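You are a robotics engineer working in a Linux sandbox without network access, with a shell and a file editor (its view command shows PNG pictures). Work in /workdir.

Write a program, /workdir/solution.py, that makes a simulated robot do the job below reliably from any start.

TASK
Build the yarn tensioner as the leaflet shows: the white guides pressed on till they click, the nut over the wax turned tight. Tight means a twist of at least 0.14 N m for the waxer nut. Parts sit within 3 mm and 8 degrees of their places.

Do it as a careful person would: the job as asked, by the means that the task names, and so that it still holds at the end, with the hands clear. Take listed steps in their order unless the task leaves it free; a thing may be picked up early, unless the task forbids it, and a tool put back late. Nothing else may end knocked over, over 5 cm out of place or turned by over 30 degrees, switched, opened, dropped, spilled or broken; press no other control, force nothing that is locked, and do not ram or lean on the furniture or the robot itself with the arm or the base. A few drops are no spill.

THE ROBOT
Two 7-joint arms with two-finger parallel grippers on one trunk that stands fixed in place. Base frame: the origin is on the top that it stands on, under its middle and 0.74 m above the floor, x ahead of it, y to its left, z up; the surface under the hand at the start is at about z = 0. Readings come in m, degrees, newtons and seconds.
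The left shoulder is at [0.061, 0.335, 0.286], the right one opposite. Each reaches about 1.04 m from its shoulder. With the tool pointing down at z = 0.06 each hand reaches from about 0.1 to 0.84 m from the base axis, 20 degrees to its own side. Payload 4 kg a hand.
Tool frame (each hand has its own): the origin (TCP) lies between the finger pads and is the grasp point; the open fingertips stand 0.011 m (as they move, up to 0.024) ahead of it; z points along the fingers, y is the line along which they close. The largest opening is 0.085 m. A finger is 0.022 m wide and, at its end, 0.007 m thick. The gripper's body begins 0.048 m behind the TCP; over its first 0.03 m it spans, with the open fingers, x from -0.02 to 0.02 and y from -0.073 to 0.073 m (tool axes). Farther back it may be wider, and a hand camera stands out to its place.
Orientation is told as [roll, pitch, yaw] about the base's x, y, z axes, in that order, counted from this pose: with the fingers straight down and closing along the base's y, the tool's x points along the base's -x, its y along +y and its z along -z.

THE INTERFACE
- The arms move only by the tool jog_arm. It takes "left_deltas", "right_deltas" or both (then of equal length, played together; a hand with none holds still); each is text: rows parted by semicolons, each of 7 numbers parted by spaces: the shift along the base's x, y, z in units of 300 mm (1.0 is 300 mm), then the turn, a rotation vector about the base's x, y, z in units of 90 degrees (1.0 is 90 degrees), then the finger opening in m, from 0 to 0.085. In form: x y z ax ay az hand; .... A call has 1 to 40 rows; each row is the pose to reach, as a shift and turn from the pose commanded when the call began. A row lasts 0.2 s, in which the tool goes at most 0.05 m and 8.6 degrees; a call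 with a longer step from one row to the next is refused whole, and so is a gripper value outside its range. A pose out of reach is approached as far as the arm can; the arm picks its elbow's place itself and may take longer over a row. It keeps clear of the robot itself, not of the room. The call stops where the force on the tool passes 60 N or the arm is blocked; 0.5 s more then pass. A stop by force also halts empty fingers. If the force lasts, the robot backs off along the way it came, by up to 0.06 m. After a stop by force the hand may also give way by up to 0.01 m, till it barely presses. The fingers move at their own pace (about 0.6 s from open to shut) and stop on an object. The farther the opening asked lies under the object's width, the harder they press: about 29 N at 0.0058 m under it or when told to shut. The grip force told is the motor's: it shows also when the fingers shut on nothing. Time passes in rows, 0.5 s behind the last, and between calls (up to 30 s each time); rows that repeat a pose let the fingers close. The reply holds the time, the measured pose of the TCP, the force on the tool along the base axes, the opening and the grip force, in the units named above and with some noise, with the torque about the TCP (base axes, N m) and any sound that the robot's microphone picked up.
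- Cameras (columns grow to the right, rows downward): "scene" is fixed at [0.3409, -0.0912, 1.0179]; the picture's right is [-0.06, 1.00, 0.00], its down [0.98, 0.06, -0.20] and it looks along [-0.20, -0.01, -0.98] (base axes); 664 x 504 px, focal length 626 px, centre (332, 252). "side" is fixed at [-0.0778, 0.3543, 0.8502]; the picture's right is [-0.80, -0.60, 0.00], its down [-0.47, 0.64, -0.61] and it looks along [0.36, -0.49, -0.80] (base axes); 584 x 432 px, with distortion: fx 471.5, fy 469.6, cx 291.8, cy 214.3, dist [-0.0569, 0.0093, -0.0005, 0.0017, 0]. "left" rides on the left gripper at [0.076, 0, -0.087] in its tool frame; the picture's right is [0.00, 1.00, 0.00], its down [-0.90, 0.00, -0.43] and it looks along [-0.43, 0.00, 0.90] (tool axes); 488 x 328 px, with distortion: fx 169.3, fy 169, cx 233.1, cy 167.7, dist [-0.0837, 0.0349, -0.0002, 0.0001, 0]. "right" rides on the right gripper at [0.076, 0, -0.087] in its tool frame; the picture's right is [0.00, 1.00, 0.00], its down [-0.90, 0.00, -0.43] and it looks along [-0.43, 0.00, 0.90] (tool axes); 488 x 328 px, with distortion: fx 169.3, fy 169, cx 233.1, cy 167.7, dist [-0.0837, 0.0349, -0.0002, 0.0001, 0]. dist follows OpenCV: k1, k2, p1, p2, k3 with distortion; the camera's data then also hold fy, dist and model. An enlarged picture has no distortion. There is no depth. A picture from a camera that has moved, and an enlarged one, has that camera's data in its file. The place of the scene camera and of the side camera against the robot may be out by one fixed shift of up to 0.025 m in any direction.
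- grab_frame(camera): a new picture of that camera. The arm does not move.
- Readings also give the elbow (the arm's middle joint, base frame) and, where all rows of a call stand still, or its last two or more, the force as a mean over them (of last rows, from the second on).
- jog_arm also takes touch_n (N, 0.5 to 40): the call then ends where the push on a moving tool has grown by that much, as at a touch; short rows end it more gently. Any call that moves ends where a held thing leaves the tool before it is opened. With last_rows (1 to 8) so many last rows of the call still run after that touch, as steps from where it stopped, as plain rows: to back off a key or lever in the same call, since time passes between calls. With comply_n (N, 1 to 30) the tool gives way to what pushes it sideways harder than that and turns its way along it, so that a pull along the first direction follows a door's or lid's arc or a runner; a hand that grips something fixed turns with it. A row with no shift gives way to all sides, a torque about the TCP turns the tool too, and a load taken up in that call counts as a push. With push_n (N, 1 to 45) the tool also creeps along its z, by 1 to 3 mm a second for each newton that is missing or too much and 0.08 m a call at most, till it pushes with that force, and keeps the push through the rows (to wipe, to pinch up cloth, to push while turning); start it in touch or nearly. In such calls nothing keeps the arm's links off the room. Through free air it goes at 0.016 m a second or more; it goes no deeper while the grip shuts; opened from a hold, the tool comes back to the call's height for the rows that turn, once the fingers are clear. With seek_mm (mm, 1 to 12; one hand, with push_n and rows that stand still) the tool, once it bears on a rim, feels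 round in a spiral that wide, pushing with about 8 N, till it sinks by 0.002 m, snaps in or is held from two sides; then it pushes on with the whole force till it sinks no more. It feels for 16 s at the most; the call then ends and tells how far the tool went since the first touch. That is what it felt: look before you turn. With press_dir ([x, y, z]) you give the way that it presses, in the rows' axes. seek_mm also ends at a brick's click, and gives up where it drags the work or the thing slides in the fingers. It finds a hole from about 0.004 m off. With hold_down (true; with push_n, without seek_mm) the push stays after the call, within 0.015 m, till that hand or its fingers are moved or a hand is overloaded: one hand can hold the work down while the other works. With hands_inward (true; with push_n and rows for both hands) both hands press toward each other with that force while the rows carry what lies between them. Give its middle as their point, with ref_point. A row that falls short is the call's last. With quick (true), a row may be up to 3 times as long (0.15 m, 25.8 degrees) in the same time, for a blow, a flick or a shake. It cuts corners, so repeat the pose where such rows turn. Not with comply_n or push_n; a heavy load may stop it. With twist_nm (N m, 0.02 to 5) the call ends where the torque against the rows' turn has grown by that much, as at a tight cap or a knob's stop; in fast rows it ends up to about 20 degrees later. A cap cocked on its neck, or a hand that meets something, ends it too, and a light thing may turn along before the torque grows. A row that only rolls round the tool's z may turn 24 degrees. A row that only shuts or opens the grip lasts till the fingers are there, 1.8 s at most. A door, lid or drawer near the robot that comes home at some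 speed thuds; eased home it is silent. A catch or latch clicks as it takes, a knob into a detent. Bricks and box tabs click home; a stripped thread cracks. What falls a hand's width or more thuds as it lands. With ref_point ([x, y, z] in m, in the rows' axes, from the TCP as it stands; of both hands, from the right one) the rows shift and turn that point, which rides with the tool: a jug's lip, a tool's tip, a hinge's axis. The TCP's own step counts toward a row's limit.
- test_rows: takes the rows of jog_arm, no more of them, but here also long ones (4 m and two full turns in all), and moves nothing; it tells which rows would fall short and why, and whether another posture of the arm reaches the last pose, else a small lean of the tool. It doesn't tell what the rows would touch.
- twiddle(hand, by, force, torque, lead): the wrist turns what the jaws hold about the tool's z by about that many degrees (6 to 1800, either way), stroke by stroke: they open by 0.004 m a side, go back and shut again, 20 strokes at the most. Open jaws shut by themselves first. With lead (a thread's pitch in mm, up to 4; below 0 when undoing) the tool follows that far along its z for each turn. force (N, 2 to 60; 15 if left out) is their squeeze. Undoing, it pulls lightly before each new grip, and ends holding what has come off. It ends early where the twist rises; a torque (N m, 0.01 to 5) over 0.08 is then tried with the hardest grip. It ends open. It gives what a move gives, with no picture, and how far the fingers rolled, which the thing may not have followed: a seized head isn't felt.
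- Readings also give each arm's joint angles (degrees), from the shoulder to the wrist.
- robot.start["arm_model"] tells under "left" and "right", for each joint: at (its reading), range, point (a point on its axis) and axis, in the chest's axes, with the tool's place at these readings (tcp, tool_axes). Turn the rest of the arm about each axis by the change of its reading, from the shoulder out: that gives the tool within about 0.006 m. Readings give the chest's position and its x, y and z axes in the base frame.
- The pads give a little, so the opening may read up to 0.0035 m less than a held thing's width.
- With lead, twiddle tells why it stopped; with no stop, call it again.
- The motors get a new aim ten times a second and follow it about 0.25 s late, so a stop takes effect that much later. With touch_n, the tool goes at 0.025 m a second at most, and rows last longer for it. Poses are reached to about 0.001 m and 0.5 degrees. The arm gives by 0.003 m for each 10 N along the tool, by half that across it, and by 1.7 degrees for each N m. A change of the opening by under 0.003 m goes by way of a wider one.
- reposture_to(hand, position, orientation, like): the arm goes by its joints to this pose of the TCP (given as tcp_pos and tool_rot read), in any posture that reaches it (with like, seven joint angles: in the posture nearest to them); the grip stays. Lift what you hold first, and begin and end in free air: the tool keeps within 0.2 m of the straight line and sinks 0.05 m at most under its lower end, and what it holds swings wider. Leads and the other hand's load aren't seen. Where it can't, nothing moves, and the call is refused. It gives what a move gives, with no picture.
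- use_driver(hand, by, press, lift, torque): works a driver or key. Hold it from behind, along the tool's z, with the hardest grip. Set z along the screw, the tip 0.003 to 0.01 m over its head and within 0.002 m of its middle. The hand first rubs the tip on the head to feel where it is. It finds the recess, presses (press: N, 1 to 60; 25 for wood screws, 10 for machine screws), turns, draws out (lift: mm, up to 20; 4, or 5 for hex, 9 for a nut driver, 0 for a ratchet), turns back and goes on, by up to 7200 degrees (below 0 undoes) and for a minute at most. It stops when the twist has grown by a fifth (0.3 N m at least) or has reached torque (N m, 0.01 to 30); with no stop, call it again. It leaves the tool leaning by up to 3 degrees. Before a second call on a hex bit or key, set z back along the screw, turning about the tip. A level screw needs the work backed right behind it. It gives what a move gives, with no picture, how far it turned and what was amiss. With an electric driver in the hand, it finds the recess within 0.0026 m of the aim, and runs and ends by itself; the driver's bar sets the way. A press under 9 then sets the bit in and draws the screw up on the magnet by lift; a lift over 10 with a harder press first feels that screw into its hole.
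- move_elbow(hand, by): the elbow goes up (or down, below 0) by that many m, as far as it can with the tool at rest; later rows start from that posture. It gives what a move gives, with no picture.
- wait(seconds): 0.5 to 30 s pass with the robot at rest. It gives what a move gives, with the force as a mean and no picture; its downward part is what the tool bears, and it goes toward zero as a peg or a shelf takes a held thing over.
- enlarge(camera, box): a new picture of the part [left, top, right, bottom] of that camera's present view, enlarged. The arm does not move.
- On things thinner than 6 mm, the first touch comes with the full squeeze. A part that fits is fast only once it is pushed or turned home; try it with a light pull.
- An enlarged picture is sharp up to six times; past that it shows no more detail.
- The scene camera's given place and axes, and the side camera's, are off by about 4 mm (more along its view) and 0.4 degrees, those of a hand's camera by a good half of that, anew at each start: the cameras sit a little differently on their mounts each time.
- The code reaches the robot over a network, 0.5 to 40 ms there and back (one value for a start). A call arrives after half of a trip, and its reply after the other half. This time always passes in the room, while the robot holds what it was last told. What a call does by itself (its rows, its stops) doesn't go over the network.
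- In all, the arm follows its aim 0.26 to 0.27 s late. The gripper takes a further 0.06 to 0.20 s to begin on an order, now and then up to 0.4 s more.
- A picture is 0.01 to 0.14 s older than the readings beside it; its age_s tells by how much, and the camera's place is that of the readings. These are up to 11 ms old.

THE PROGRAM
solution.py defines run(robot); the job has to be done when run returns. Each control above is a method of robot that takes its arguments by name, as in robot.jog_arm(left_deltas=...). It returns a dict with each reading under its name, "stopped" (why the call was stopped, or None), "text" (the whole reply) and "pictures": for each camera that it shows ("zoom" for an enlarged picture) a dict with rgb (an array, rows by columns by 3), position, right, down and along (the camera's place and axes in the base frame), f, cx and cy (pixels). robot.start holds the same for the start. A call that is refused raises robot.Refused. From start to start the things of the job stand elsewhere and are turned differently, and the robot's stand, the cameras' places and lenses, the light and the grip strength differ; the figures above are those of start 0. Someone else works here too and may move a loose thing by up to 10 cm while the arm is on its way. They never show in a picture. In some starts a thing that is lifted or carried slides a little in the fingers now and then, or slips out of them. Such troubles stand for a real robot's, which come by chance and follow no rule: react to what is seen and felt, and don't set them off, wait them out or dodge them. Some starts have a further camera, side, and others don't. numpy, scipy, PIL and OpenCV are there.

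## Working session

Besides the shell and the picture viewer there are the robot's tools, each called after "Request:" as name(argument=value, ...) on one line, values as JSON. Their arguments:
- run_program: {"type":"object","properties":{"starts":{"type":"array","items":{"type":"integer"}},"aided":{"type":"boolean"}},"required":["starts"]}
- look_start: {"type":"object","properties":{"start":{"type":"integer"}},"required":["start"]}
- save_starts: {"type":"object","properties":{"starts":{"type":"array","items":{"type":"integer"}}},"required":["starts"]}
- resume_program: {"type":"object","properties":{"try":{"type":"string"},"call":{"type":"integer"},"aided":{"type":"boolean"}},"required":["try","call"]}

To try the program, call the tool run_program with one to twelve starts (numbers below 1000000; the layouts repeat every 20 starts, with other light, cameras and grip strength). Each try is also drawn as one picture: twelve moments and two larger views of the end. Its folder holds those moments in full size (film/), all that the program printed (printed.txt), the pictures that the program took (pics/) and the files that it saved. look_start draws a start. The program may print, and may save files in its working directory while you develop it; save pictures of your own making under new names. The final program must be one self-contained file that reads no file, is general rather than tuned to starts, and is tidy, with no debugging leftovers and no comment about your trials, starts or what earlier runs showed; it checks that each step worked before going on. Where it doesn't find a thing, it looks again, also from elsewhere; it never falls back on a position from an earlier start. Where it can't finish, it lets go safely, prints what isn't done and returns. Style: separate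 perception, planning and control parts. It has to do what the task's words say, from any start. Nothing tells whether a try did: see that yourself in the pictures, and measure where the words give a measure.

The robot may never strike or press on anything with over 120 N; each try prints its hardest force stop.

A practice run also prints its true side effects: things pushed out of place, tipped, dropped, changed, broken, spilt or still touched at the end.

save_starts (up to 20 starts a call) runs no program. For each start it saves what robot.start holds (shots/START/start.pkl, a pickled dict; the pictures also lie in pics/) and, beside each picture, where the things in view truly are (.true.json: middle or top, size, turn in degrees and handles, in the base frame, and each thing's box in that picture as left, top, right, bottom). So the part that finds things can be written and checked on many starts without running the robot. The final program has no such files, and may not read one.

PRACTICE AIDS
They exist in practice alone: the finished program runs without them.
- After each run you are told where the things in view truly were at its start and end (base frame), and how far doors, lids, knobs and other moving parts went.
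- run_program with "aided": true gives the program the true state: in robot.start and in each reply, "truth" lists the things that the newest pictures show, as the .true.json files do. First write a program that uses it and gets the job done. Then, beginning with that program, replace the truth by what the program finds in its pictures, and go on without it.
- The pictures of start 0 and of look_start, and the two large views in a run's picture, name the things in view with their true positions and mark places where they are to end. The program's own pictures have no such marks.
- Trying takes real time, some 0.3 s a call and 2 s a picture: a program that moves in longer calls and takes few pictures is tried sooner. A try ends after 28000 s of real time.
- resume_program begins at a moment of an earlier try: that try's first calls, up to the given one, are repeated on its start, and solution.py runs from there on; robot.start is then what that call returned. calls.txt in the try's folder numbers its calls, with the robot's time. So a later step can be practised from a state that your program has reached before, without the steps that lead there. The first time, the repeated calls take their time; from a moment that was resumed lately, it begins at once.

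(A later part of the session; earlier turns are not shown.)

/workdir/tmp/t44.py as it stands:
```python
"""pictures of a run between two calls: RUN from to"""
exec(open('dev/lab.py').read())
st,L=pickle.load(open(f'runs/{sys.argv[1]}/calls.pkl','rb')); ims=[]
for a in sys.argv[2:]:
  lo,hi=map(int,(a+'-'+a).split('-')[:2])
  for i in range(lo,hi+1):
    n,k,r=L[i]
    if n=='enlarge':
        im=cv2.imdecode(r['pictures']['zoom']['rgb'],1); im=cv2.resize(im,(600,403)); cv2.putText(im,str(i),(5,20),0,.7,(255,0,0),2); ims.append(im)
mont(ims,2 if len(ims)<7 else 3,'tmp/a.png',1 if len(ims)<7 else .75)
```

Request:
run_program(starts=[100,102,106,107,109,111,117,118,101,103,110,113], aided=true)

```text
start 100: the program ran to its end; ended at 1841 s after 798 calls; force stops 0; side effects: none; picture: runs/014_start100/film.png
truly, at the start (base frame, m): tensioner bed middle [0.181, -0.085, 0.032], turned -58.0 degrees; steel tension disc middle [0.154, 0.264, 0.014], turned -67.0 degrees; brass tension cup middle [0.236, 0.215, 0.014], turned -90.0 degrees; red tension weight middle [0.361, 0.022, 0.008], turned 3.0 degrees; steel tension disc middle [0.356, -0.035, 0.005], turned -17.0 degrees; brass tension cup middle [0.312, 0.137, 0.013], turned 154.0 degrees; blue tension weight middle [0.323, 0.074, 0.012], turned 22.0 degrees; wax roll middle [0.216, -0.454, 0.016], turned -65.0 degrees; wax cover middle [0.373, -0.332, 0.014], turned 30.0 degrees; porcelain yarn guide middle [0.262, -0.243, 0.009], turned -179.0 degrees; porcelain yarn guide middle [0.325, -0.14, 0.018], turned 103.0 degrees; waxer nut middle [0.292, -0.333, 0.017], turned 41.0 degrees; tensioner leaflet middle [0.531, -0.051, 0.133], turned -88.0 degrees; disc board middle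 [0.26, 0.237, 0.005], turned -96.0 degrees; waxer parts board middle [0.261, -0.36, 0.005], turned -94.0 degrees
truly, at the end (base frame, m): tensioner bed middle [0.181, -0.085, 0.032], turned -59.0 degrees; steel tension disc middle [0.182, -0.088, 0.025], turned -13.0 degrees; brass tension cup middle [0.183, -0.088, 0.035], turned -132.0 degrees; red tension weight middle [0.149, -0.032, 0.04], turned 103.0 degrees; steel tension disc middle [0.148, -0.032, 0.025], turned -150.0 degrees; brass tension cup middle [0.148, -0.033, 0.035], turned -174.0 degrees; blue tension weight middle [0.183, -0.088, 0.044], turned 71.0 degrees; wax roll middle [0.216, -0.142, 0.036], turned 32.0 degrees; wax cover middle [0.216, -0.142, 0.05], turned -150.0 degrees; porcelain yarn guide middle [0.244, -0.189, 0.038], turned -1.0 degrees; porcelain yarn guide middle [0.118, 0.018, 0.038], turned -131.0 degrees; waxer nut middle [0.216, -0.142, 0.063], turned -38.0 degrees
Trouble with the porcelain guide on the pin by the outer post: dropped on purpose.
Trouble with the porcelain guide on the pin by the waxer: the right fingers did not get the porcelain guide.
Trouble with the porcelain guide on the pin by the waxer: dropped on purpose.
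Trouble with the steel disc on the outer post: dropped on purpose.
Trouble with the steel disc on the middle post: dropped on purpose.
Trouble with the brass cup on the outer post: dropped on purpose.
Trouble with the brass cup on the middle post: dropped on purpose.
Trouble with the red weight on the outer post: dropped on purpose.
Trouble with the blue weight on the middle post: dropped on purpose.
built 11 real 4206 cpu 468

start 102: the program ran to its end; ended at 1634 s after 739 calls; force stops 0; side effects: none; picture: runs/014_start102/film.png
truly, at the start (base frame, m): tensioner bed middle [0.231, -0.098, 0.032], turned 127.0 degrees; steel tension disc middle [0.252, 0.371, 0.005], turned 112.0 degrees; brass tension cup middle [0.304, 0.191, 0.014], turned -149.0 degrees; red tension weight middle [0.43, 0.052, 0.008], turned 18.0 degrees; steel tension disc middle [0.396, -0.028, 0.005], turned 50.0 degrees; brass tension cup middle [0.378, 0.191, 0.014], turned -12.0 degrees; blue tension weight middle [0.444, 0.219, 0.01], turned -112.0 degrees; wax roll middle [0.235, -0.306, 0.018], turned 166.0 degrees; wax cover middle [0.231, -0.493, 0.005], turned 136.0 degrees; porcelain yarn guide middle [0.411, -0.195, 0.018], turned -130.0 degrees; porcelain yarn guide middle [0.264, -0.451, 0.009], turned 7.0 degrees; waxer nut middle [0.384, -0.346, 0.017], turned 98.0 degrees; tensioner leaflet middle [0.596, -0.067, 0.133], turned -90.0 degrees; disc board middle [0.292, 0.238, 0.005], turned -104.0 degrees; waxer parts board middle [0.334, -0.343, 0.005], turned -91.0 degrees
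truly, at the end (base frame, m): tensioner bed middle [0.231, -0.098, 0.032], turned 127.0 degrees; steel tension disc middle [0.23, -0.095, 0.025], turned -75.0 degrees; brass tension cup middle [0.269, -0.148, 0.035], turned 76.0 degrees; red tension weight middle [0.269, -0.148, 0.04], turned -136.0 degrees; steel tension disc middle [0.268, -0.147, 0.025], turned 121.0 degrees; brass tension cup middle [0.229, -0.096, 0.035], turned -100.0 degrees; blue tension weight middle [0.23, -0.095, 0.044], turned -151.0 degrees; wax roll middle [0.19, -0.045, 0.036], turned -53.0 degrees; wax cover middle [0.19, -0.045, 0.05], turned -67.0 degrees; porcelain yarn guide middle [0.305, -0.194, 0.038], turned -115.0 degrees; porcelain yarn guide middle [0.157, -0.001, 0.038], turned 122.0 degrees; waxer nut middle [0.19, -0.045, 0.063], turned -30.0 degrees
Trouble with the porcelain guide on the pin by the outer post: dropped on purpose.
Trouble with the porcelain guide on the pin by the waxer: dropped on purpose.
Trouble with the porcelain guide on the pin by the waxer: it cannot be set down as it is held.
Trouble with the steel disc on the outer post: dropped on purpose.
Trouble with the brass cup on the outer post: dropped on purpose.
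Trouble with the brass cup on the middle post: dropped on purpose.
Trouble with the red weight on the outer post: dropped on purpose.
built 11 real 4074 cpu 481

start 106: the program ran to its end; ended at 1466 s after 647 calls; force stops 0; side effects: none; picture: runs/014_start106/film.png
truly, at the start (base frame, m): tensioner bed middle [0.176, -0.188, 0.032], turned 165.0 degrees; steel tension disc middle [0.251, -0.016, 0.005], turned 144.0 degrees; brass tension cup middle [0.468, 0.027, 0.005], turned 45.0 degrees; red tension weight middle [0.478, -0.133, 0.008], turned 2.0 degrees; steel tension disc middle [0.269, 0.254, 0.014], turned -153.0 degrees; brass tension cup middle [0.47, 0.268, 0.014], turned -25.0 degrees; blue tension weight middle [0.38, 0.314, 0.012], turned -85.0 degrees; wax roll middle [0.335, -0.373, 0.018], turned -130.0 degrees; wax cover middle [0.357, -0.467, 0.014], turned -90.0 degrees; porcelain yarn guide middle [0.317, -0.524, 0.018], turned -164.0 degrees; porcelain yarn guide middle [0.358, -0.567, 0.018], turned 89.0 degrees; waxer nut middle [0.429, -0.091, 0.008], turned -37.0 degrees; waxer parts board middle [0.368, -0.394, 0.005], turned -93.0 degrees; tensioner leaflet middle [0.634, -0.093, 0.133], turned -94.0 degrees; disc board middle [0.365, 0.18, 0.005], turned -90.0 degrees
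truly, at the end (base frame, m): tensioner bed middle [0.176, -0.187, 0.032], turned 165.0 degrees; steel tension disc middle [0.235, -0.204, 0.025], turned -171.0 degrees; brass tension cup middle [0.236, -0.203, 0.035], turned 85.0 degrees; red tension weight middle [0.236, -0.204, 0.04], turned 75.0 degrees; steel tension disc middle [0.173, -0.187, 0.025], turned 164.0 degrees; brass tension cup middle [0.174, -0.187, 0.035], turned -40.0 degrees; blue tension weight middle [0.173, -0.186, 0.044], turned -19.0 degrees; wax roll middle [0.111, -0.17, 0.036], turned -14.0 degrees; wax cover middle [0.111, -0.17, 0.05], turned 15.0 degrees; porcelain yarn guide middle [0.293, -0.218, 0.038], turned 62.0 degrees; porcelain yarn guide middle [0.058, -0.156, 0.038], turned 178.0 degrees; waxer nut middle [0.111, -0.17, 0.063], turned -169.0 degrees
Trouble with the porcelain guide on the pin by the outer post: dropped on purpose.
Trouble with the porcelain guide on the pin by the waxer: dropped on purpose.
Trouble with the brass cup on the outer post: dropped on purpose.
Trouble with the blue weight on the middle post: dropped on purpose.
built 11 real 4790 cpu 837

start 107: the program ran to its end; ended at 2380 s after 964 calls; force stops 0; side effects: none; picture: runs/014_start107/film.png
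truly, at the start (base frame, m): tensioner bed middle [0.234, -0.203, 0.032], turned 173.0 degrees; steel tension disc middle [0.203, 0.176, 0.014], turned -112.0 degrees; brass tension cup middle [0.148, -0.079, 0.005], turned -50.0 degrees; red tension weight middle [0.337, 0.3, 0.008], turned -166.0 degrees; steel tension disc middle [0.338, -0.068, 0.005], turned 49.0 degrees; brass tension cup middle [0.421, -0.169, 0.005], turned 54.0 degrees; blue tension weight middle [0.235, 0.238, 0.012], turned 9.0 degrees; wax roll middle [0.204, -0.38, 0.018], turned -74.0 degrees; wax cover middle [0.157, -0.463, 0.005], turned 91.0 degrees; porcelain yarn guide middle [0.377, -0.289, 0.018], turned 69.0 degrees; porcelain yarn guide middle [0.426, -0.293, 0.018], turned -2.0 degrees; waxer nut middle [0.346, -0.594, 0.008], turned 116.0 degrees; tensioner leaflet middle [0.578, -0.172, 0.133], turned -92.0 degrees; disc board middle [0.324, 0.125, 0.005], turned -86.0 degrees; waxer parts board middle [0.319, -0.445, 0.005], turned -89.0 degrees
truly, at the end (base frame, m): 
Trouble with the porcelain guide on the pin by the waxer: dropped on purpose.
Trouble with the steel disc on the outer post: it is no longer where it was seen.
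Trouble with the steel disc on the outer post: dropped on purpose.
FAILED the steel disc on the outer post did not go on in 12 tries
FAILED the steel disc on the middle post did not go on in 12 tries
Trouble with the wax cover on the square post: dropped on purpose.
Not done: the steel disc on the outer post.
Not done: the steel disc on the middle post.
Not done: the brass cup on the outer post.
Not done: the brass cup on the middle post.
Not done: the red weight on the outer post.
Not done: the blue weight on the middle post.
built 5 real 5004 cpu 729

start 109: the program ran to its end; ended at 2108 s after 986 calls; force stops 0; side effects: none; picture: runs/014_start109/film.png
truly, at the start (base frame, m): tensioner bed middle [0.295, -0.01, 0.032], turned -90.0 degrees; steel tension disc middle [0.166, -0.042, 0.005], turned -75.0 degrees; brass tension cup middle [0.264, 0.171, 0.005], turned 109.0 degrees; red tension weight middle [0.42, 0.091, 0.008], turned -73.0 degrees; steel tension disc middle [0.196, 0.322, 0.014], turned -82.0 degrees; brass tension cup middle [0.172, 0.107, 0.005], turned 164.0 degrees; blue tension weight middle [0.485, 0.311, 0.012], turned 75.0 degrees; wax roll middle [0.208, -0.382, 0.018], turned -147.0 degrees; wax cover middle [0.238, -0.197, 0.005], turned -131.0 degrees; porcelain yarn guide middle [0.428, -0.133, 0.018], turned -15.0 degrees; porcelain yarn guide middle [0.466, -0.332, 0.009], turned -75.0 degrees; waxer nut middle [0.296, -0.368, 0.017], turned 3.0 degrees; tensioner leaflet middle [0.575, 0.002, 0.133], turned -87.0 degrees; disc board middle [0.301, 0.309, 0.005], turned -100.0 degrees; waxer parts board middle [0.31, -0.308, 0.005], turned -79.0 degrees
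truly, at the end (base frame, m): tensioner bed middle [0.295, -0.01, 0.032], turned -90.0 degrees; steel tension disc middle [0.295, -0.012, 0.025], turned 75.0 degrees; brass tension cup middle [0.295, 0.052, 0.032], turned 119.0 degrees; red tension weight middle [0.412, 0.094, 0.008], turned -62.0 degrees; steel tension disc middle [0.328, 0.027, 0.021], turned 37.0 degrees; brass tension cup middle [0.295, -0.012, 0.035], turned 90.0 degrees; blue tension weight middle [0.295, -0.013, 0.044], turned 116.0 degrees; wax roll middle [0.295, -0.077, 0.036], turned 180.0 degrees; wax cover middle [0.295, -0.077, 0.05], turned -131.0 degrees; porcelain yarn guide middle [0.295, 0.111, 0.038], turned 77.0 degrees; porcelain yarn guide middle [0.295, -0.132, 0.038], turned -163.0 degrees; waxer nut middle [0.295, -0.077, 0.063], turned 13.0 degrees
Trouble with the porcelain guide on the pin by the outer post: dropped on purpose.
Trouble with the steel disc on the middle post: dropped on purpose.
Trouble with the brass cup on the outer post: dropped on purpose.
FAILED the brass cup on the outer post did not go on in 12 tries
Trouble with the blue weight on the middle post: dropped on purpose.
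Trouble with the wax cover on the square post: dropped on purpose.
Trouble with the waxer nut on the waxer's stud: dropped on purpose.
Not done: the brass cup on the outer post.
Not done: the red weight on the outer post.
built 9 real 4743 cpu 626

start 111: the program ran to its end; ended at 1793 s after 798 calls; force stops 0; side effects: none; picture: runs/014_start111/film.png
truly, at the start (base frame, m): tensioner bed middle [0.327, -0.027, 0.032], turned 89.0 degrees; steel tension disc middle [0.107, -0.024, 0.005], turned 58.0 degrees; brass tension cup middle [0.37, 0.185, 0.014], turned -48.0 degrees; red tension weight middle [0.494, 0.193, 0.008], turned 131.0 degrees; steel tension disc middle [0.36, 0.418, 0.005], turned 143.0 degrees; brass tension cup middle [0.417, 0.092, 0.005], turned -162.0 degrees; blue tension weight middle [0.45, -0.027, 0.012], turned -159.0 degrees; wax roll middle [0.217, -0.017, 0.009], turned 51.0 degrees; wax cover middle [0.19, -0.371, 0.012], turned 171.0 degrees; porcelain yarn guide middle [0.31, -0.232, 0.018], turned 66.0 degrees; porcelain yarn guide middle [0.143, -0.338, 0.018], turned 39.0 degrees; waxer nut middle [0.153, -0.19, 0.008], turned 111.0 degrees; tensioner leaflet middle [0.596, -0.063, 0.133], turned -89.0 degrees; disc board middle [0.308, 0.228, 0.005], turned -91.0 degrees; waxer parts board middle [0.32, -0.377, 0.005], turned -97.0 degrees
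truly, at the end (base frame, m): tensioner bed middle [0.327, -0.027, 0.032], turned 89.0 degrees; steel tension disc middle [0.326, -0.089, 0.025], turned 65.0 degrees; brass tension cup middle [0.328, -0.023, 0.035], turned -39.0 degrees; red tension weight middle [0.326, -0.088, 0.04], turned 20.0 degrees; steel tension disc middle [0.328, -0.023, 0.025], turned 114.0 degrees; brass tension cup middle [0.326, -0.088, 0.035], turned -43.0 degrees; blue tension weight middle [0.327, -0.024, 0.044], turned 51.0 degrees; wax roll middle [0.328, 0.041, 0.036], turned -91.0 degrees; wax cover middle [0.328, 0.041, 0.05], turned 104.0 degrees; porcelain yarn guide middle [0.326, -0.148, 0.038], turned 86.0 degrees; porcelain yarn guide middle [0.329, 0.095, 0.038], turned -7.0 degrees; waxer nut middle [0.328, 0.04, 0.063], turned -70.0 degrees
Trouble with the porcelain guide on the pin by the outer post: dropped on purpose.
Trouble with the steel disc on the outer post: dropped on purpose.
Trouble with the brass cup on the middle post: dropped on purpose.
Trouble with the red weight on the outer post: dropped on purpose.
Trouble with the blue weight on the middle post: dropped on purpose.
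Trouble with the wax cover on the square post: dropped on purpose.
Trouble with the wax cover on the square post: it cannot be set down as it is held.
Trouble with the wax cover on the square post: it cannot be set down as it is held.
built 11 real 4295 cpu 563

start 117: the program ran to its end; ended at 4232 s after 1398 calls; force stops 0; side effects: none; picture: runs/014_start117/film.png
truly, at the start (base frame, m): tensioner bed middle [0.198, -0.053, 0.032], turned -180.0 degrees; steel tension disc middle [0.488, 0.373, 0.01], turned -46.0 degrees; brass tension cup middle [0.147, 0.43, 0.005], turned 138.0 degrees; red tension weight middle [0.353, 0.353, 0.017], turned 148.0 degrees; steel tension disc middle [0.274, 0.5, 0.005], turned -66.0 degrees; brass tension cup middle [0.235, 0.344, 0.014], turned 5.0 degrees; blue tension weight middle [0.315, 0.148, 0.012], turned 103.0 degrees; wax roll middle [0.191, 0.048, 0.009], turned -14.0 degrees; wax cover middle [0.378, -0.306, 0.014], turned 1.0 degrees; porcelain yarn guide middle [0.382, -0.123, 0.009], turned -6.0 degrees; porcelain yarn guide middle [0.44, -0.069, 0.018], turned 77.0 degrees; waxer nut middle [0.129, -0.162, 0.008], turned -160.0 degrees; disc board middle [0.337, 0.307, 0.005], turned -96.0 degrees; tensioner leaflet middle [0.584, 0.055, 0.133], turned -90.0 degrees; waxer parts board middle [0.34, -0.229, 0.005], turned -94.0 degrees
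truly, at the end (base frame, m): tensioner bed middle [0.198, -0.053, 0.032], turned 180.0 degrees; steel tension disc middle [0.4, 0.05, 0.019], turned 0.0 degrees; brass tension cup middle [0.147, 0.43, 0.005], turned 138.0 degrees; red tension weight middle [0.353, 0.353, 0.017], turned 148.0 degrees; steel tension disc middle [0.274, 0.5, 0.005], turned -66.0 degrees; brass tension cup middle [0.235, 0.344, 0.014], turned 5.0 degrees; blue tension weight middle [0.315, 0.148, 0.012], turned 103.0 degrees; wax roll middle [0.131, -0.053, 0.036], turned -180.0 degrees; wax cover middle [0.131, -0.053, 0.05], turned -11.0 degrees; porcelain yarn guide middle [0.076, -0.053, 0.038], turned -118.0 degrees; porcelain yarn guide middle [0.319, -0.053, 0.038], turned 75.0 degrees; waxer nut middle [0.2, 0.051, 0.008], turned -75.0 degrees
Trouble with the porcelain guide on the pin by the outer post: dropped on purpose.
Trouble with the porcelain guide on the pin by the waxer: it is no longer where it was seen.
Trouble with the porcelain guide on the pin by the waxer: dropped on purpose.
Trouble with the steel disc on the outer post: dropped on purpose.
FAILED the steel disc on the outer post did not go on in 12 tries
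FAILED the steel disc on the middle post did not go on in 12 tries
Trouble with the wax cover on the square post: dropped on purpose.
Trouble with the waxer nut on the waxer's stud: dropped on purpose.
FAILED the waxer nut on the waxer's stud did not go on in 12 tries
Not done: the steel disc on the outer post.
Not done: the steel disc on the middle post.
Not done: the brass cup on the outer post.
Not done: the brass cup on the middle post.
Not done: the red weight on the outer post.
Not done: the blue weight on the middle post.
Not done: the waxer nut on the waxer's stud.
built 4 real 9679 cpu 3003

start 118: the program ran to its end; ended at 136 s after 80 calls; force stops 0; side effects: none; picture: runs/014_start118/film.png
truly, at the start (base frame, m): tensioner bed middle [0.379, -0.03, 0.032], turned 32.0 degrees; steel tension disc middle [0.171, 0.204, 0.005], turned -71.0 degrees; brass tension cup middle [0.541, 0.365, 0.005], turned 95.0 degrees; red tension weight middle [0.435, 0.16, 0.008], turned -93.0 degrees; steel tension disc middle [0.211, 0.137, 0.005], turned -110.0 degrees; brass tension cup middle [0.301, 0.297, 0.014], turned 36.0 degrees; blue tension weight middle [0.348, 0.188, 0.012], turned 11.0 degrees; wax roll middle [0.133, 0.014, 0.009], turned 110.0 degrees; wax cover middle [0.149, -0.115, 0.005], turned 58.0 degrees; porcelain yarn guide middle [0.294, -0.368, 0.009], turned 2.0 degrees; porcelain yarn guide middle [0.542, -0.241, 0.018], turned -64.0 degrees; waxer nut middle [0.589, -0.253, 0.008], turned -31.0 degrees; waxer parts board middle [0.365, -0.25, 0.005], turned -90.0 degrees; tensioner leaflet middle [0.635, 0.04, 0.133], turned -90.0 degrees; disc board middle [0.339, 0.356, 0.005], turned -82.0 degrees
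truly, at the end (base frame, m): tensioner bed middle [0.379, -0.03, 0.032], turned 32.0 degrees; steel tension disc middle [0.171, 0.204, 0.005], turned -71.0 degrees; brass tension cup middle [0.541, 0.365, 0.005], turned 95.0 degrees; red tension weight middle [0.435, 0.16, 0.008], turned -93.0 degrees; steel tension disc middle [0.211, 0.137, 0.005], turned -110.0 degrees; brass tension cup middle [0.301, 0.297, 0.014], turned 36.0 degrees; blue tension weight middle [0.348, 0.188, 0.012], turned 11.0 degrees; wax roll middle [0.133, 0.014, 0.009], turned 110.0 degrees; wax cover middle [0.149, -0.115, 0.005], turned 58.0 degrees; porcelain yarn guide middle [0.294, -0.368, 0.009], turned 2.0 degrees; porcelain yarn guide middle [0.542, -0.241, 0.018], turned -64.0 degrees; waxer nut middle [0.589, -0.253, 0.008], turned -31.0 degrees
Giving up: the bed is not to be seen.
Not done: the porcelain guide on the pin by the outer post.
Not done: the porcelain guide on the pin by the waxer.
Not done: the steel disc on the outer post.
Not done: the steel disc on the middle post.
Not done: the brass cup on the outer post.
Not done: the brass cup on the middle post.
Not done: the red weight on the outer post.
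Not done: the blue weight on the middle post.
Not done: the wax roll on the square post.
Not done: the wax cover on the square post.
Not done: the waxer nut on the waxer's stud.
built 0 real 221 cpu 24

start 101: the program ran to its end; ended at 3302 s after 1190 calls; force stops 0; side effects: none; picture: runs/014_start101/film.png
truly, at the start (base frame, m): tensioner bed middle [0.345, -0.01, 0.032], turned -90.0 degrees; steel tension disc middle [0.334, 0.191, 0.014], turned 155.0 degrees; brass tension cup middle [0.48, 0.041, 0.005], turned -176.0 degrees; red tension weight middle [0.493, 0.358, 0.017], turned 132.0 degrees; steel tension disc middle [0.431, 0.438, 0.005], turned -65.0 degrees; brass tension cup middle [0.218, 0.028, 0.005], turned -76.0 degrees; blue tension weight middle [0.243, 0.43, 0.012], turned -30.0 degrees; wax roll middle [0.491, -0.101, 0.009], turned -176.0 degrees; wax cover middle [0.31, -0.209, 0.012], turned 27.0 degrees; porcelain yarn guide middle [0.154, -0.296, 0.018], turned -120.0 degrees; porcelain yarn guide middle [0.173, -0.401, 0.018], turned 147.0 degrees; waxer nut middle [0.478, -0.325, 0.017], turned 43.0 degrees; tensioner leaflet middle [0.645, -0.023, 0.133], turned -90.0 degrees; disc board middle [0.379, 0.277, 0.005], turned -89.0 degrees; waxer parts board middle [0.389, -0.308, 0.005], turned -92.0 degrees
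truly, at the end (base frame, m): tensioner bed middle [0.407, -0.029, 0.032], turned -99.0 degrees; steel tension disc middle [0.416, 0.033, 0.025], turned 8.0 degrees; brass tension cup middle [0.3, 0.076, 0.019], turned 0.0 degrees; red tension weight middle [0.493, 0.358, 0.017], turned 132.0 degrees; steel tension disc middle [0.406, -0.031, 0.025], turned 174.0 degrees; brass tension cup middle [0.218, 0.028, 0.005], turned -76.0 degrees; blue tension weight middle [0.243, 0.43, 0.012], turned -30.0 degrees; wax roll middle [0.397, -0.095, 0.036], turned -8.0 degrees; wax cover middle [0.397, -0.095, 0.05], turned -48.0 degrees; porcelain yarn guide middle [0.389, -0.149, 0.038], turned 122.0 degrees; porcelain yarn guide middle [0.425, 0.091, 0.038], turned 100.0 degrees; waxer nut middle [0.397, -0.095, 0.063], turned -37.0 degrees
Trouble with the porcelain guide on the pin by the outer post: dropped on purpose.
Trouble with the porcelain guide on the pin by the outer post: the bed was not where it had been seen.
Trouble with the porcelain guide on the pin by the outer post: the fingers met something on their way down.
Trouble with the porcelain guide on the pin by the waxer: dropped on purpose.
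Trouble with the porcelain guide on the pin by the waxer: it does not come up.
Trouble with the porcelain guide on the pin by the waxer: it does not come up.
Trouble with the porcelain guide on the pin by the waxer: it does not come up.
Trouble with the steel disc on the middle post: dropped on purpose.
Trouble with the brass cup on the outer post: dropped on purpose.
Trouble with the brass cup on the outer post: the brass cup has left the right fingers.
FAILED the brass cup on the outer post did not go on in 12 tries
FAILED the brass cup on the middle post did not go on in 12 tries
Trouble with the wax roll on the square post: dropped on purpose.
Trouble with the wax cover on the square post: dropped on purpose.
Not done: the brass cup on the outer post.
Not done: the brass cup on the middle post.
Not done: the red weight on the outer post.
Not done: the blue weight on the middle post.
built 7 real 8110 cpu 2229

start 103: the program ran to its end; ended at 3945 s after 1442 calls; force stops 0; side effects: tension wax on the floor; pressed on wallx- with the arm or base; picture: runs/014_start103/film.png
truly, at the start (base frame, m): tensioner bed middle [0.321, -0.028, 0.032], turned -89.0 degrees; steel tension disc middle [0.179, 0.049, 0.005], turned -4.0 degrees; brass tension cup middle [0.402, 0.039, 0.005], turned 8.0 degrees; red tension weight middle [0.506, 0.201, 0.008], turned 95.0 degrees; steel tension disc middle [0.44, 0.235, 0.014], turned 99.0 degrees; brass tension cup middle [0.49, 0.107, 0.005], turned 56.0 degrees; blue tension weight middle [0.239, 0.239, 0.021], turned 106.0 degrees; wax roll middle [0.178, -0.164, 0.009], turned -55.0 degrees; wax cover middle [0.489, -0.261, 0.014], turned -134.0 degrees; porcelain yarn guide middle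 [0.247, -0.099, 0.018], turned 177.0 degrees; porcelain yarn guide middle [0.079, -0.226, 0.018], turned 91.0 degrees; waxer nut middle [0.156, -0.423, 0.008], turned 21.0 degrees; tensioner leaflet middle [0.642, -0.033, 0.133], turned -91.0 degrees; disc board middle [0.341, 0.25, 0.005], turned -87.0 degrees; waxer parts board middle [0.394, -0.307, 0.005], turned -91.0 degrees
truly, at the end (base frame, m): tensioner bed middle [0.337, -0.064, 0.032], turned -89.0 degrees; steel tension disc middle [0.336, -0.001, 0.025], turned 76.0 degrees; brass tension cup middle [0.337, -0.002, 0.035], turned -72.0 degrees; red tension weight middle [0.336, -0.001, 0.04], turned 58.0 degrees; steel tension disc middle [0.201, 0.049, 0.005], turned -165.0 degrees; brass tension cup middle [0.449, 0.001, 0.005], turned -135.0 degrees; blue tension weight middle [0.239, 0.239, 0.021], turned 106.0 degrees; wax roll middle [-1.322, 0.039, -0.721], turned 173.0 degrees; wax cover middle [0.489, -0.261, 0.014], turned -134.0 degrees; porcelain yarn guide middle [0.335, 0.057, 0.038], turned -78.0 degrees; porcelain yarn guide middle [0.339, -0.186, 0.038], turned -150.0 degrees; waxer nut middle [0.156, -0.423, 0.008], turned 21.0 degrees
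Trouble with the porcelain guide on the pin by the outer post: the bed was not where it had been seen.
Trouble with the porcelain guide on the pin by the waxer: dropped on purpose.
Trouble with the steel disc on the outer post: dropped on purpose.
Trouble with the steel disc on the middle post: dropped on purpose.
Trouble with the steel disc on the middle post: it cannot be set down as it is held.
Trouble with the steel disc on the middle post: it cannot be set down as it is held.
FAILED the steel disc on the middle post did not go on in 12 tries
Trouble with the brass cup on the outer post: dropped on purpose.
Trouble with the red weight on the outer post: dropped on purpose.
Trouble with the red weight on the outer post: the red weight has left the right fingers.
Trouble with the wax roll on the square post: dropped on purpose.
Trouble with the wax roll on the square post: the right arm did not get where it was sent.
Trouble with the wax roll on the square post: the right arm did not get where it was sent.
Trouble with the wax roll on the square post: the right arm did not get where it was sent.
Trouble with the wax roll on the square post: the right arm did not get where it was sent.
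Trouble with the wax roll on the square post: no wax roll is to be found.
Trouble with the wax roll on the square post: the right arm did not get where it was sent.
Trouble with the wax roll on the square post: no hand can look at the place.
Trouble with the wax roll on the square post: no hand can look at the place.
Trouble with the wax roll on the square post: no hand can look at the place.
Trouble with the wax roll on the square post: no hand can look at the place.
Trouble with the wax roll on the square post: no hand can look at the place.
FAILED the wax roll on the square post did not go on in 12 tries
Not done: the steel disc on the middle post.
Not done: the brass cup on the middle post.
Not done: the blue weight on the middle post.
Not done: the wax roll on the square post.
Not done: the wax cover on the square post.
Not done: the waxer nut on the waxer's stud.
built 5 real 7730 cpu 1740

start 110: the program ran to its end; ended at 4815 s after 1767 calls; force stops 1, the hardest at 63 N; side effects: none; picture: runs/014_start110/film.png
truly, at the start (base frame, m): tensioner bed middle [0.239, 0.011, 0.032], turned -92.0 degrees; steel tension disc middle [0.412, 0.366, 0.011], turned -66.0 degrees; brass tension cup middle [0.073, 0.243, 0.005], turned 15.0 degrees; red tension weight middle [0.108, 0.046, 0.008], turned -1.0 degrees; steel tension disc middle [0.228, 0.444, 0.005], turned 86.0 degrees; brass tension cup middle [0.395, 0.257, 0.014], turned -110.0 degrees; blue tension weight middle [0.324, 0.158, 0.012], turned 76.0 degrees; wax roll middle [0.042, -0.249, 0.009], turned -98.0 degrees; wax cover middle [0.317, -0.008, 0.005], turned -4.0 degrees; porcelain yarn guide middle [0.26, -0.143, 0.017], turned 1.0 degrees; porcelain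 yarn guide middle [0.26, -0.214, 0.027], turned -54.0 degrees; waxer nut middle [0.329, 0.058, 0.008], turned -66.0 degrees; tensioner leaflet middle [0.54, 0.058, 0.133], turned -88.0 degrees; disc board middle [0.278, 0.316, 0.005], turned -88.0 degrees; waxer parts board middle [0.273, -0.25, 0.005], turned -88.0 degrees
truly, at the end (base frame, m): 
Trouble with the porcelain guide on the pin by the outer post: dropped on purpose.
Trouble with the porcelain guide on the pin by the waxer: dropped on purpose.
Trouble with the steel disc on the outer post: dropped on purpose.
Trouble with the steel disc on the outer post: it cannot be set down as it is held.
Trouble with the steel disc on the outer post: it cannot be set down as it is held.
FAILED the steel disc on the middle post did not go on in 12 tries
Trouble with the brass cup on the outer post: dropped on purpose.
Trouble with the red weight on the outer post: dropped on purpose.
Trouble with the wax roll on the square post: dropped on purpose.
Trouble with the wax roll on the square post: no wax roll is to be found.
Trouble with the wax roll on the square post: the right arm did not get where it was sent.
Trouble with the wax roll on the square post: the right arm did not get where it was sent.
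Trouble with the wax roll on the square post: the right arm did not get where it was sent.
Trouble with the wax roll on the square post: the right arm did not get where it was sent.
Trouble with the wax roll on the square post: the right arm did not get where it was sent.
Trouble with the wax roll on the square post: the right arm did not get where it was sent.
Trouble with the wax roll on the square post: the right arm did not get where it was sent.
Trouble with the wax roll on the square post: the right arm did not get where it was sent.
Trouble with the wax roll on the square post: no wax roll is to be found.
Trouble with the wax roll on the square post: no wax roll is to be found.
FAILED the wax roll on the square post did not go on in 12 tries
Not done: the steel disc on the middle post.
Not done: the brass cup on the middle post.
Not done: the blue weight on the middle post.
Not done: the wax roll on the square post.
Not done: the wax cover on the square post.
Not done: the waxer nut on the waxer's stud.
built 5 real 9041 cpu 2201

start 113: the program ran to its end; ended at 4529 s after 1949 calls; force stops 0; side effects: none; picture: runs/014_start113/film.png
truly, at the start (base frame, m): tensioner bed middle [0.314, -0.266, 0.032], turned -175.0 degrees; steel tension disc middle [0.336, -0.02, 0.011], turned 13.0 degrees; brass tension cup middle [0.47, -0.055, 0.005], turned 171.0 degrees; red tension weight middle [0.492, 0.235, 0.008], turned 79.0 degrees; steel tension disc middle [0.196, -0.148, 0.005], turned 63.0 degrees; brass tension cup middle [0.122, 0.061, 0.005], turned 35.0 degrees; blue tension weight middle [0.338, -0.171, 0.012], turned -143.0 degrees; wax roll middle [0.432, -0.378, 0.009], turned 35.0 degrees; wax cover middle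 [0.256, -0.391, 0.005], turned 70.0 degrees; porcelain yarn guide middle [0.409, -0.176, 0.018], turned 98.0 degrees; porcelain yarn guide middle [0.5, -0.362, 0.018], turned -80.0 degrees; waxer nut middle [0.491, -0.44, 0.011], turned 24.0 degrees; waxer parts board middle [0.355, -0.525, 0.005], turned -95.0 degrees; tensioner leaflet middle [0.64, -0.197, 0.133], turned -91.0 degrees; disc board middle [0.365, 0.08, 0.005], turned -90.0 degrees
truly, at the end (base frame, m): tensioner bed middle [0.314, -0.266, 0.032], turned -175.0 degrees; steel tension disc middle [0.311, -0.266, 0.025], turned -24.0 degrees; brass tension cup middle [0.376, -0.26, 0.035], turned -77.0 degrees; red tension weight middle [0.376, -0.261, 0.04], turned -88.0 degrees; steel tension disc middle [0.376, -0.26, 0.025], turned -70.0 degrees; brass tension cup middle [0.311, -0.266, 0.035], turned -18.0 degrees; blue tension weight middle [0.311, -0.266, 0.044], turned -98.0 degrees; wax roll middle [0.246, -0.272, 0.036], turned -85.0 degrees; wax cover middle [0.247, -0.272, 0.05], turned 8.0 degrees; porcelain yarn guide middle [0.192, -0.277, 0.038], turned 67.0 degrees; porcelain yarn guide middle [0.434, -0.255, 0.038], turned -120.0 degrees; waxer nut middle [0.281, -0.268, 0.028], turned -113.0 degrees
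Trouble with the porcelain guide on the pin by the outer post: dropped on purpose.
Trouble with the porcelain guide on the pin by the waxer: dropped on purpose.
Trouble with the porcelain guide on the pin by the waxer: it cannot be set down as it is held.
Trouble with the brass cup on the outer post: dropped on purpose.
Trouble with the wax cover on the square post: dropped on purpose.
Trouble with the waxer nut on the waxer's stud: dropped on purpose.
Trouble with the waxer nut on the waxer's stud: no waxer nut is to be found.
Trouble with the waxer nut on the waxer's stud: no waxer nut is to be found.
Trouble with the waxer nut on the waxer's stud: no waxer nut is to be found.
Trouble with the waxer nut on the waxer's stud: no waxer nut is to be found.
Trouble with the waxer nut on the waxer's stud: no waxer nut is to be found.
Trouble with the waxer nut on the waxer's stud: no waxer nut is to be found.
Trouble with the waxer nut on the waxer's stud: no waxer nut is to be found.
Trouble with the waxer nut on the waxer's stud: no waxer nut is to be found.
Trouble with the waxer nut on the waxer's stud: no waxer nut is to be found.
Trouble with the waxer nut on the waxer's stud: no waxer nut is to be found.
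Trouble with the waxer nut on the waxer's stud: no waxer nut is to be found.
FAILED the waxer nut on the waxer's stud did not go on in 12 tries
Not done: the waxer nut on the waxer's stud.
built 10 real 8038 cpu 1414
```

```bash
cd /workdir; cat runs/014_start118/log.txt | cut -c1-220 | head -60; python tmp/t44.py 014_start118 0-1 5-6 8-9 11-12 14
```

```text
   0.0 #3       . reposture_to {} [260.3 329.7 340.4] F [0.5, -0.5, -1.2] M [0.01, -0.02, -0.05] R [-0.2, -0.1, 179.9]  w 0.0851 0.0   
   8.2 #4       . reposture_to {} [ 259.7 -329.5  339.7] F [0.0, -0.5, -0.5] M [0.01, 0.01, 0.02] R [-0.2, 0.1, 180.0]  w 0.0849 0.0   
  27.7 #22   = find_leaflet <[542.  42.   0.] z[0. 0. 1.] x-90.0> (6s)
  52.3 #43   = find_boards [<[ 366.3 -252.4    0.1] z[ 0. -0.  1.] x90.6> <[337.2 355.2  -0. ] z[ 0. -0.  1.] x97.9>] 
  52.3 #43   = find_bed None (3s)
  52.3 #43   > search_bench 
 127.6 #79    = find_boards [<[ 366.3 -251.7   -0.1] z[0. 0. 1.] x90.3> <[335.7 355.2   0.1] z[-0.    0.01  1.  ] x97.9>] 
 127.6 #79    = find_bed None 
 127.6 #79    ! search_bench the bed is not to be seen
```

View /workdir/tmp/a.png

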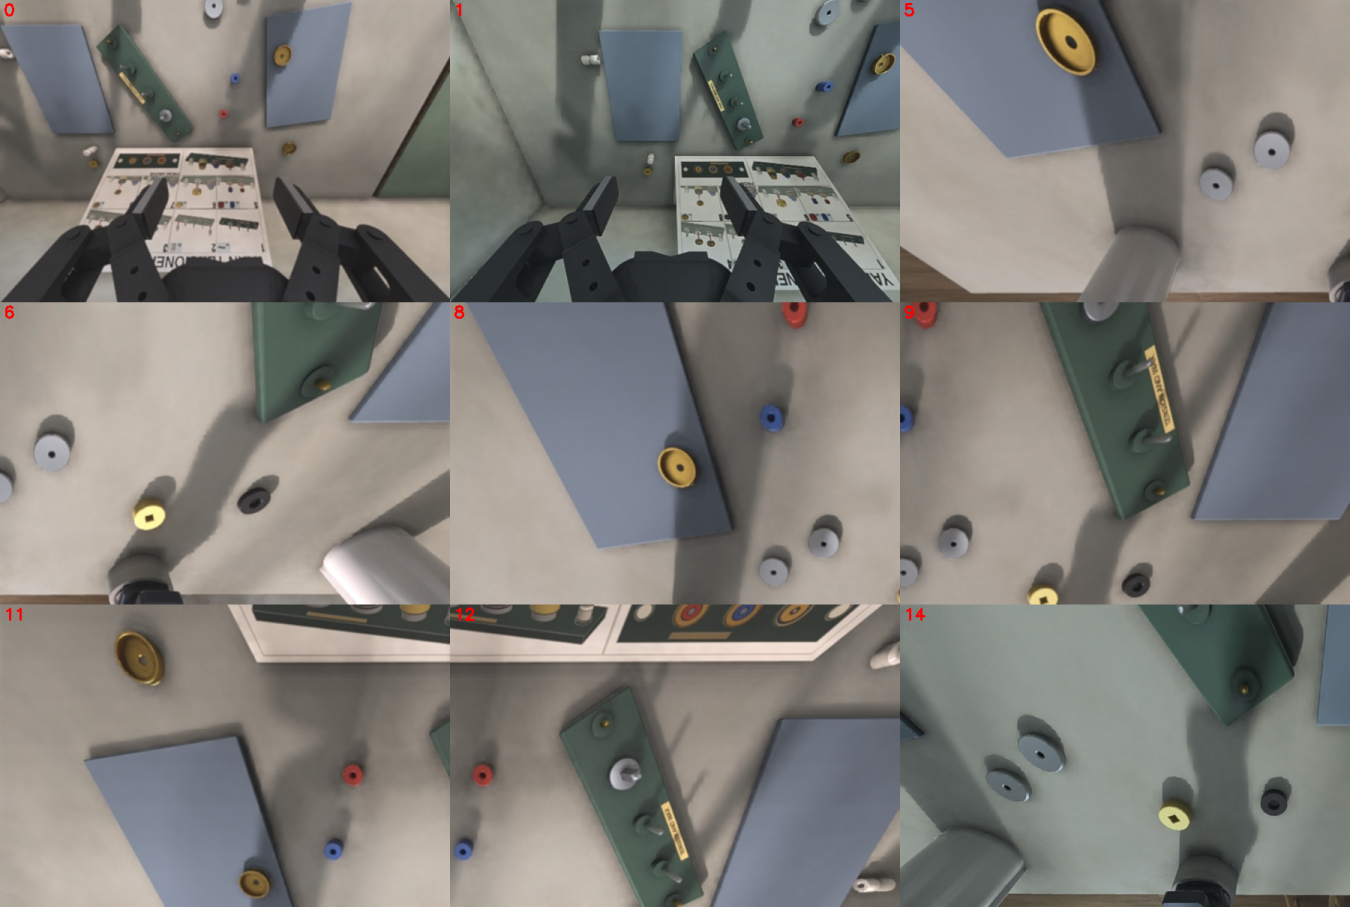

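```bash
cd /workdir; ls; ls dev runs tmp | head -150; wc -l dev/*.py; cat dev/make.sh
```

```text
dev
pics
runs
shots
solution.py
start0
tmp
dev:
a_geometry.py
b_parts.py
b_shapes.py
base.py
c_kin.py
d_find.py
d_view.py
e_plan.py
ed.py
ex2.py
ex3.py
ex4.py
ex5.py
ex6.py
ex7.py
f_control.py
final.py
g_job.py
lab.py
make.sh
ortho.py
replay.py
shapefit.py
view.py
xbase.py
z_dev.py

runs:
002_start9
003_start9
004_start4
005_start0
005_start10
005_start15
005_start2
006_start1
006_start11
006_start12
006_start13
006_start14
006_start3
006_start4
006_start5
006_start6
006_start7
006_start8
006_start9
007_start4
008_start4
009_start1
009_start4
009_start5
010_start1
011_start20
011_start22
011_start26
011_start27
011_start29
011_start30
011_start31
011_start33
011_start35
011_start36
011_start37
011_start38
012_start1
013_start41
013_start43
013_start44
013_start45
013_start48
013_start50
013_start52
013_start53
013_start54
013_start55
013_start56
013_start59
014_start100
014_start101
014_start102
014_start103
014_start106
014_start107
014_start109
014_start110
014_start111
014_start113
014_start117
014_start118

tmp:
a.png
b.png
cal.pkl
cal2.pkl
close_013_start41.pkl
close_013_start43.pkl
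close_013_start44.pkl
close_013_start45.pkl
close_013_start48.pkl
close_013_start50.pkl
close_013_start52.pkl
close_013_start53.pkl
close_013_start54.pkl
close_013_start55.pkl
close_013_start56.pkl
close_013_start59.pkl
closelab.py
dev_bak1
dev_bak2
dev_bak3
dev_bak4
e1.py
e2.py
e3.py
e4.py
e5.py
held_011_start20.pkl
held_011_start22.pkl
held_011_start27.pkl
held_011_start29.pkl
held_011_start31.pkl
held_011_start36.pkl
held_011_start37.pkl
held_011_start38.pkl
label.pkl
leafmaps.pkl
lint.py
nutexp.py
o0.txt
o1
o1.txt
o2
o2.txt
prof
replay.txt
resume.txt
snap.py
t1.py
t10.py
t11.py
t12.py
t13.py
t14.py
t15.py
t16.py
t17.py
t18.py
   105 dev/a_geometry.py
   264 dev/b_parts.py
   130 dev/b_shapes.py
    32 dev/base.py
    90 dev/c_kin.py
   410 dev/d_find.py
   161 dev/d_view.py
   478 dev/e_plan.py
     8 dev/ed.py
    15 dev/ex2.py
    39 dev/ex3.py
    38 dev/ex4.py
    44 dev/ex5.py
    23 dev/ex6.py
    29 dev/ex7.py
   197 dev/f_control.py
  2389 dev/final.py
   554 dev/g_job.py
    42 dev/lab.py
    19 dev/ortho.py
    23 dev/replay.py
    24 dev/shapefit.py
    22 dev/view.py
    53 dev/xbase.py
   117 dev/z_dev.py
  5306 total
#!/bin/bash
cd /workdir/dev; cat a_geometry.py b_shapes.py b_parts.py d_view.py d_find.py c_kin.py e_plan.py f_control.py g_job.py > final.py
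if [ "$1" = final ]; then cp final.py ../solution.py; else (cat final.py; echo "_STRESS = ${1:-0}"; cat z_dev.py) > ../solution.py; fi
python -c "import ast;ast.parse(open('/workdir/solution.py').read())"
```

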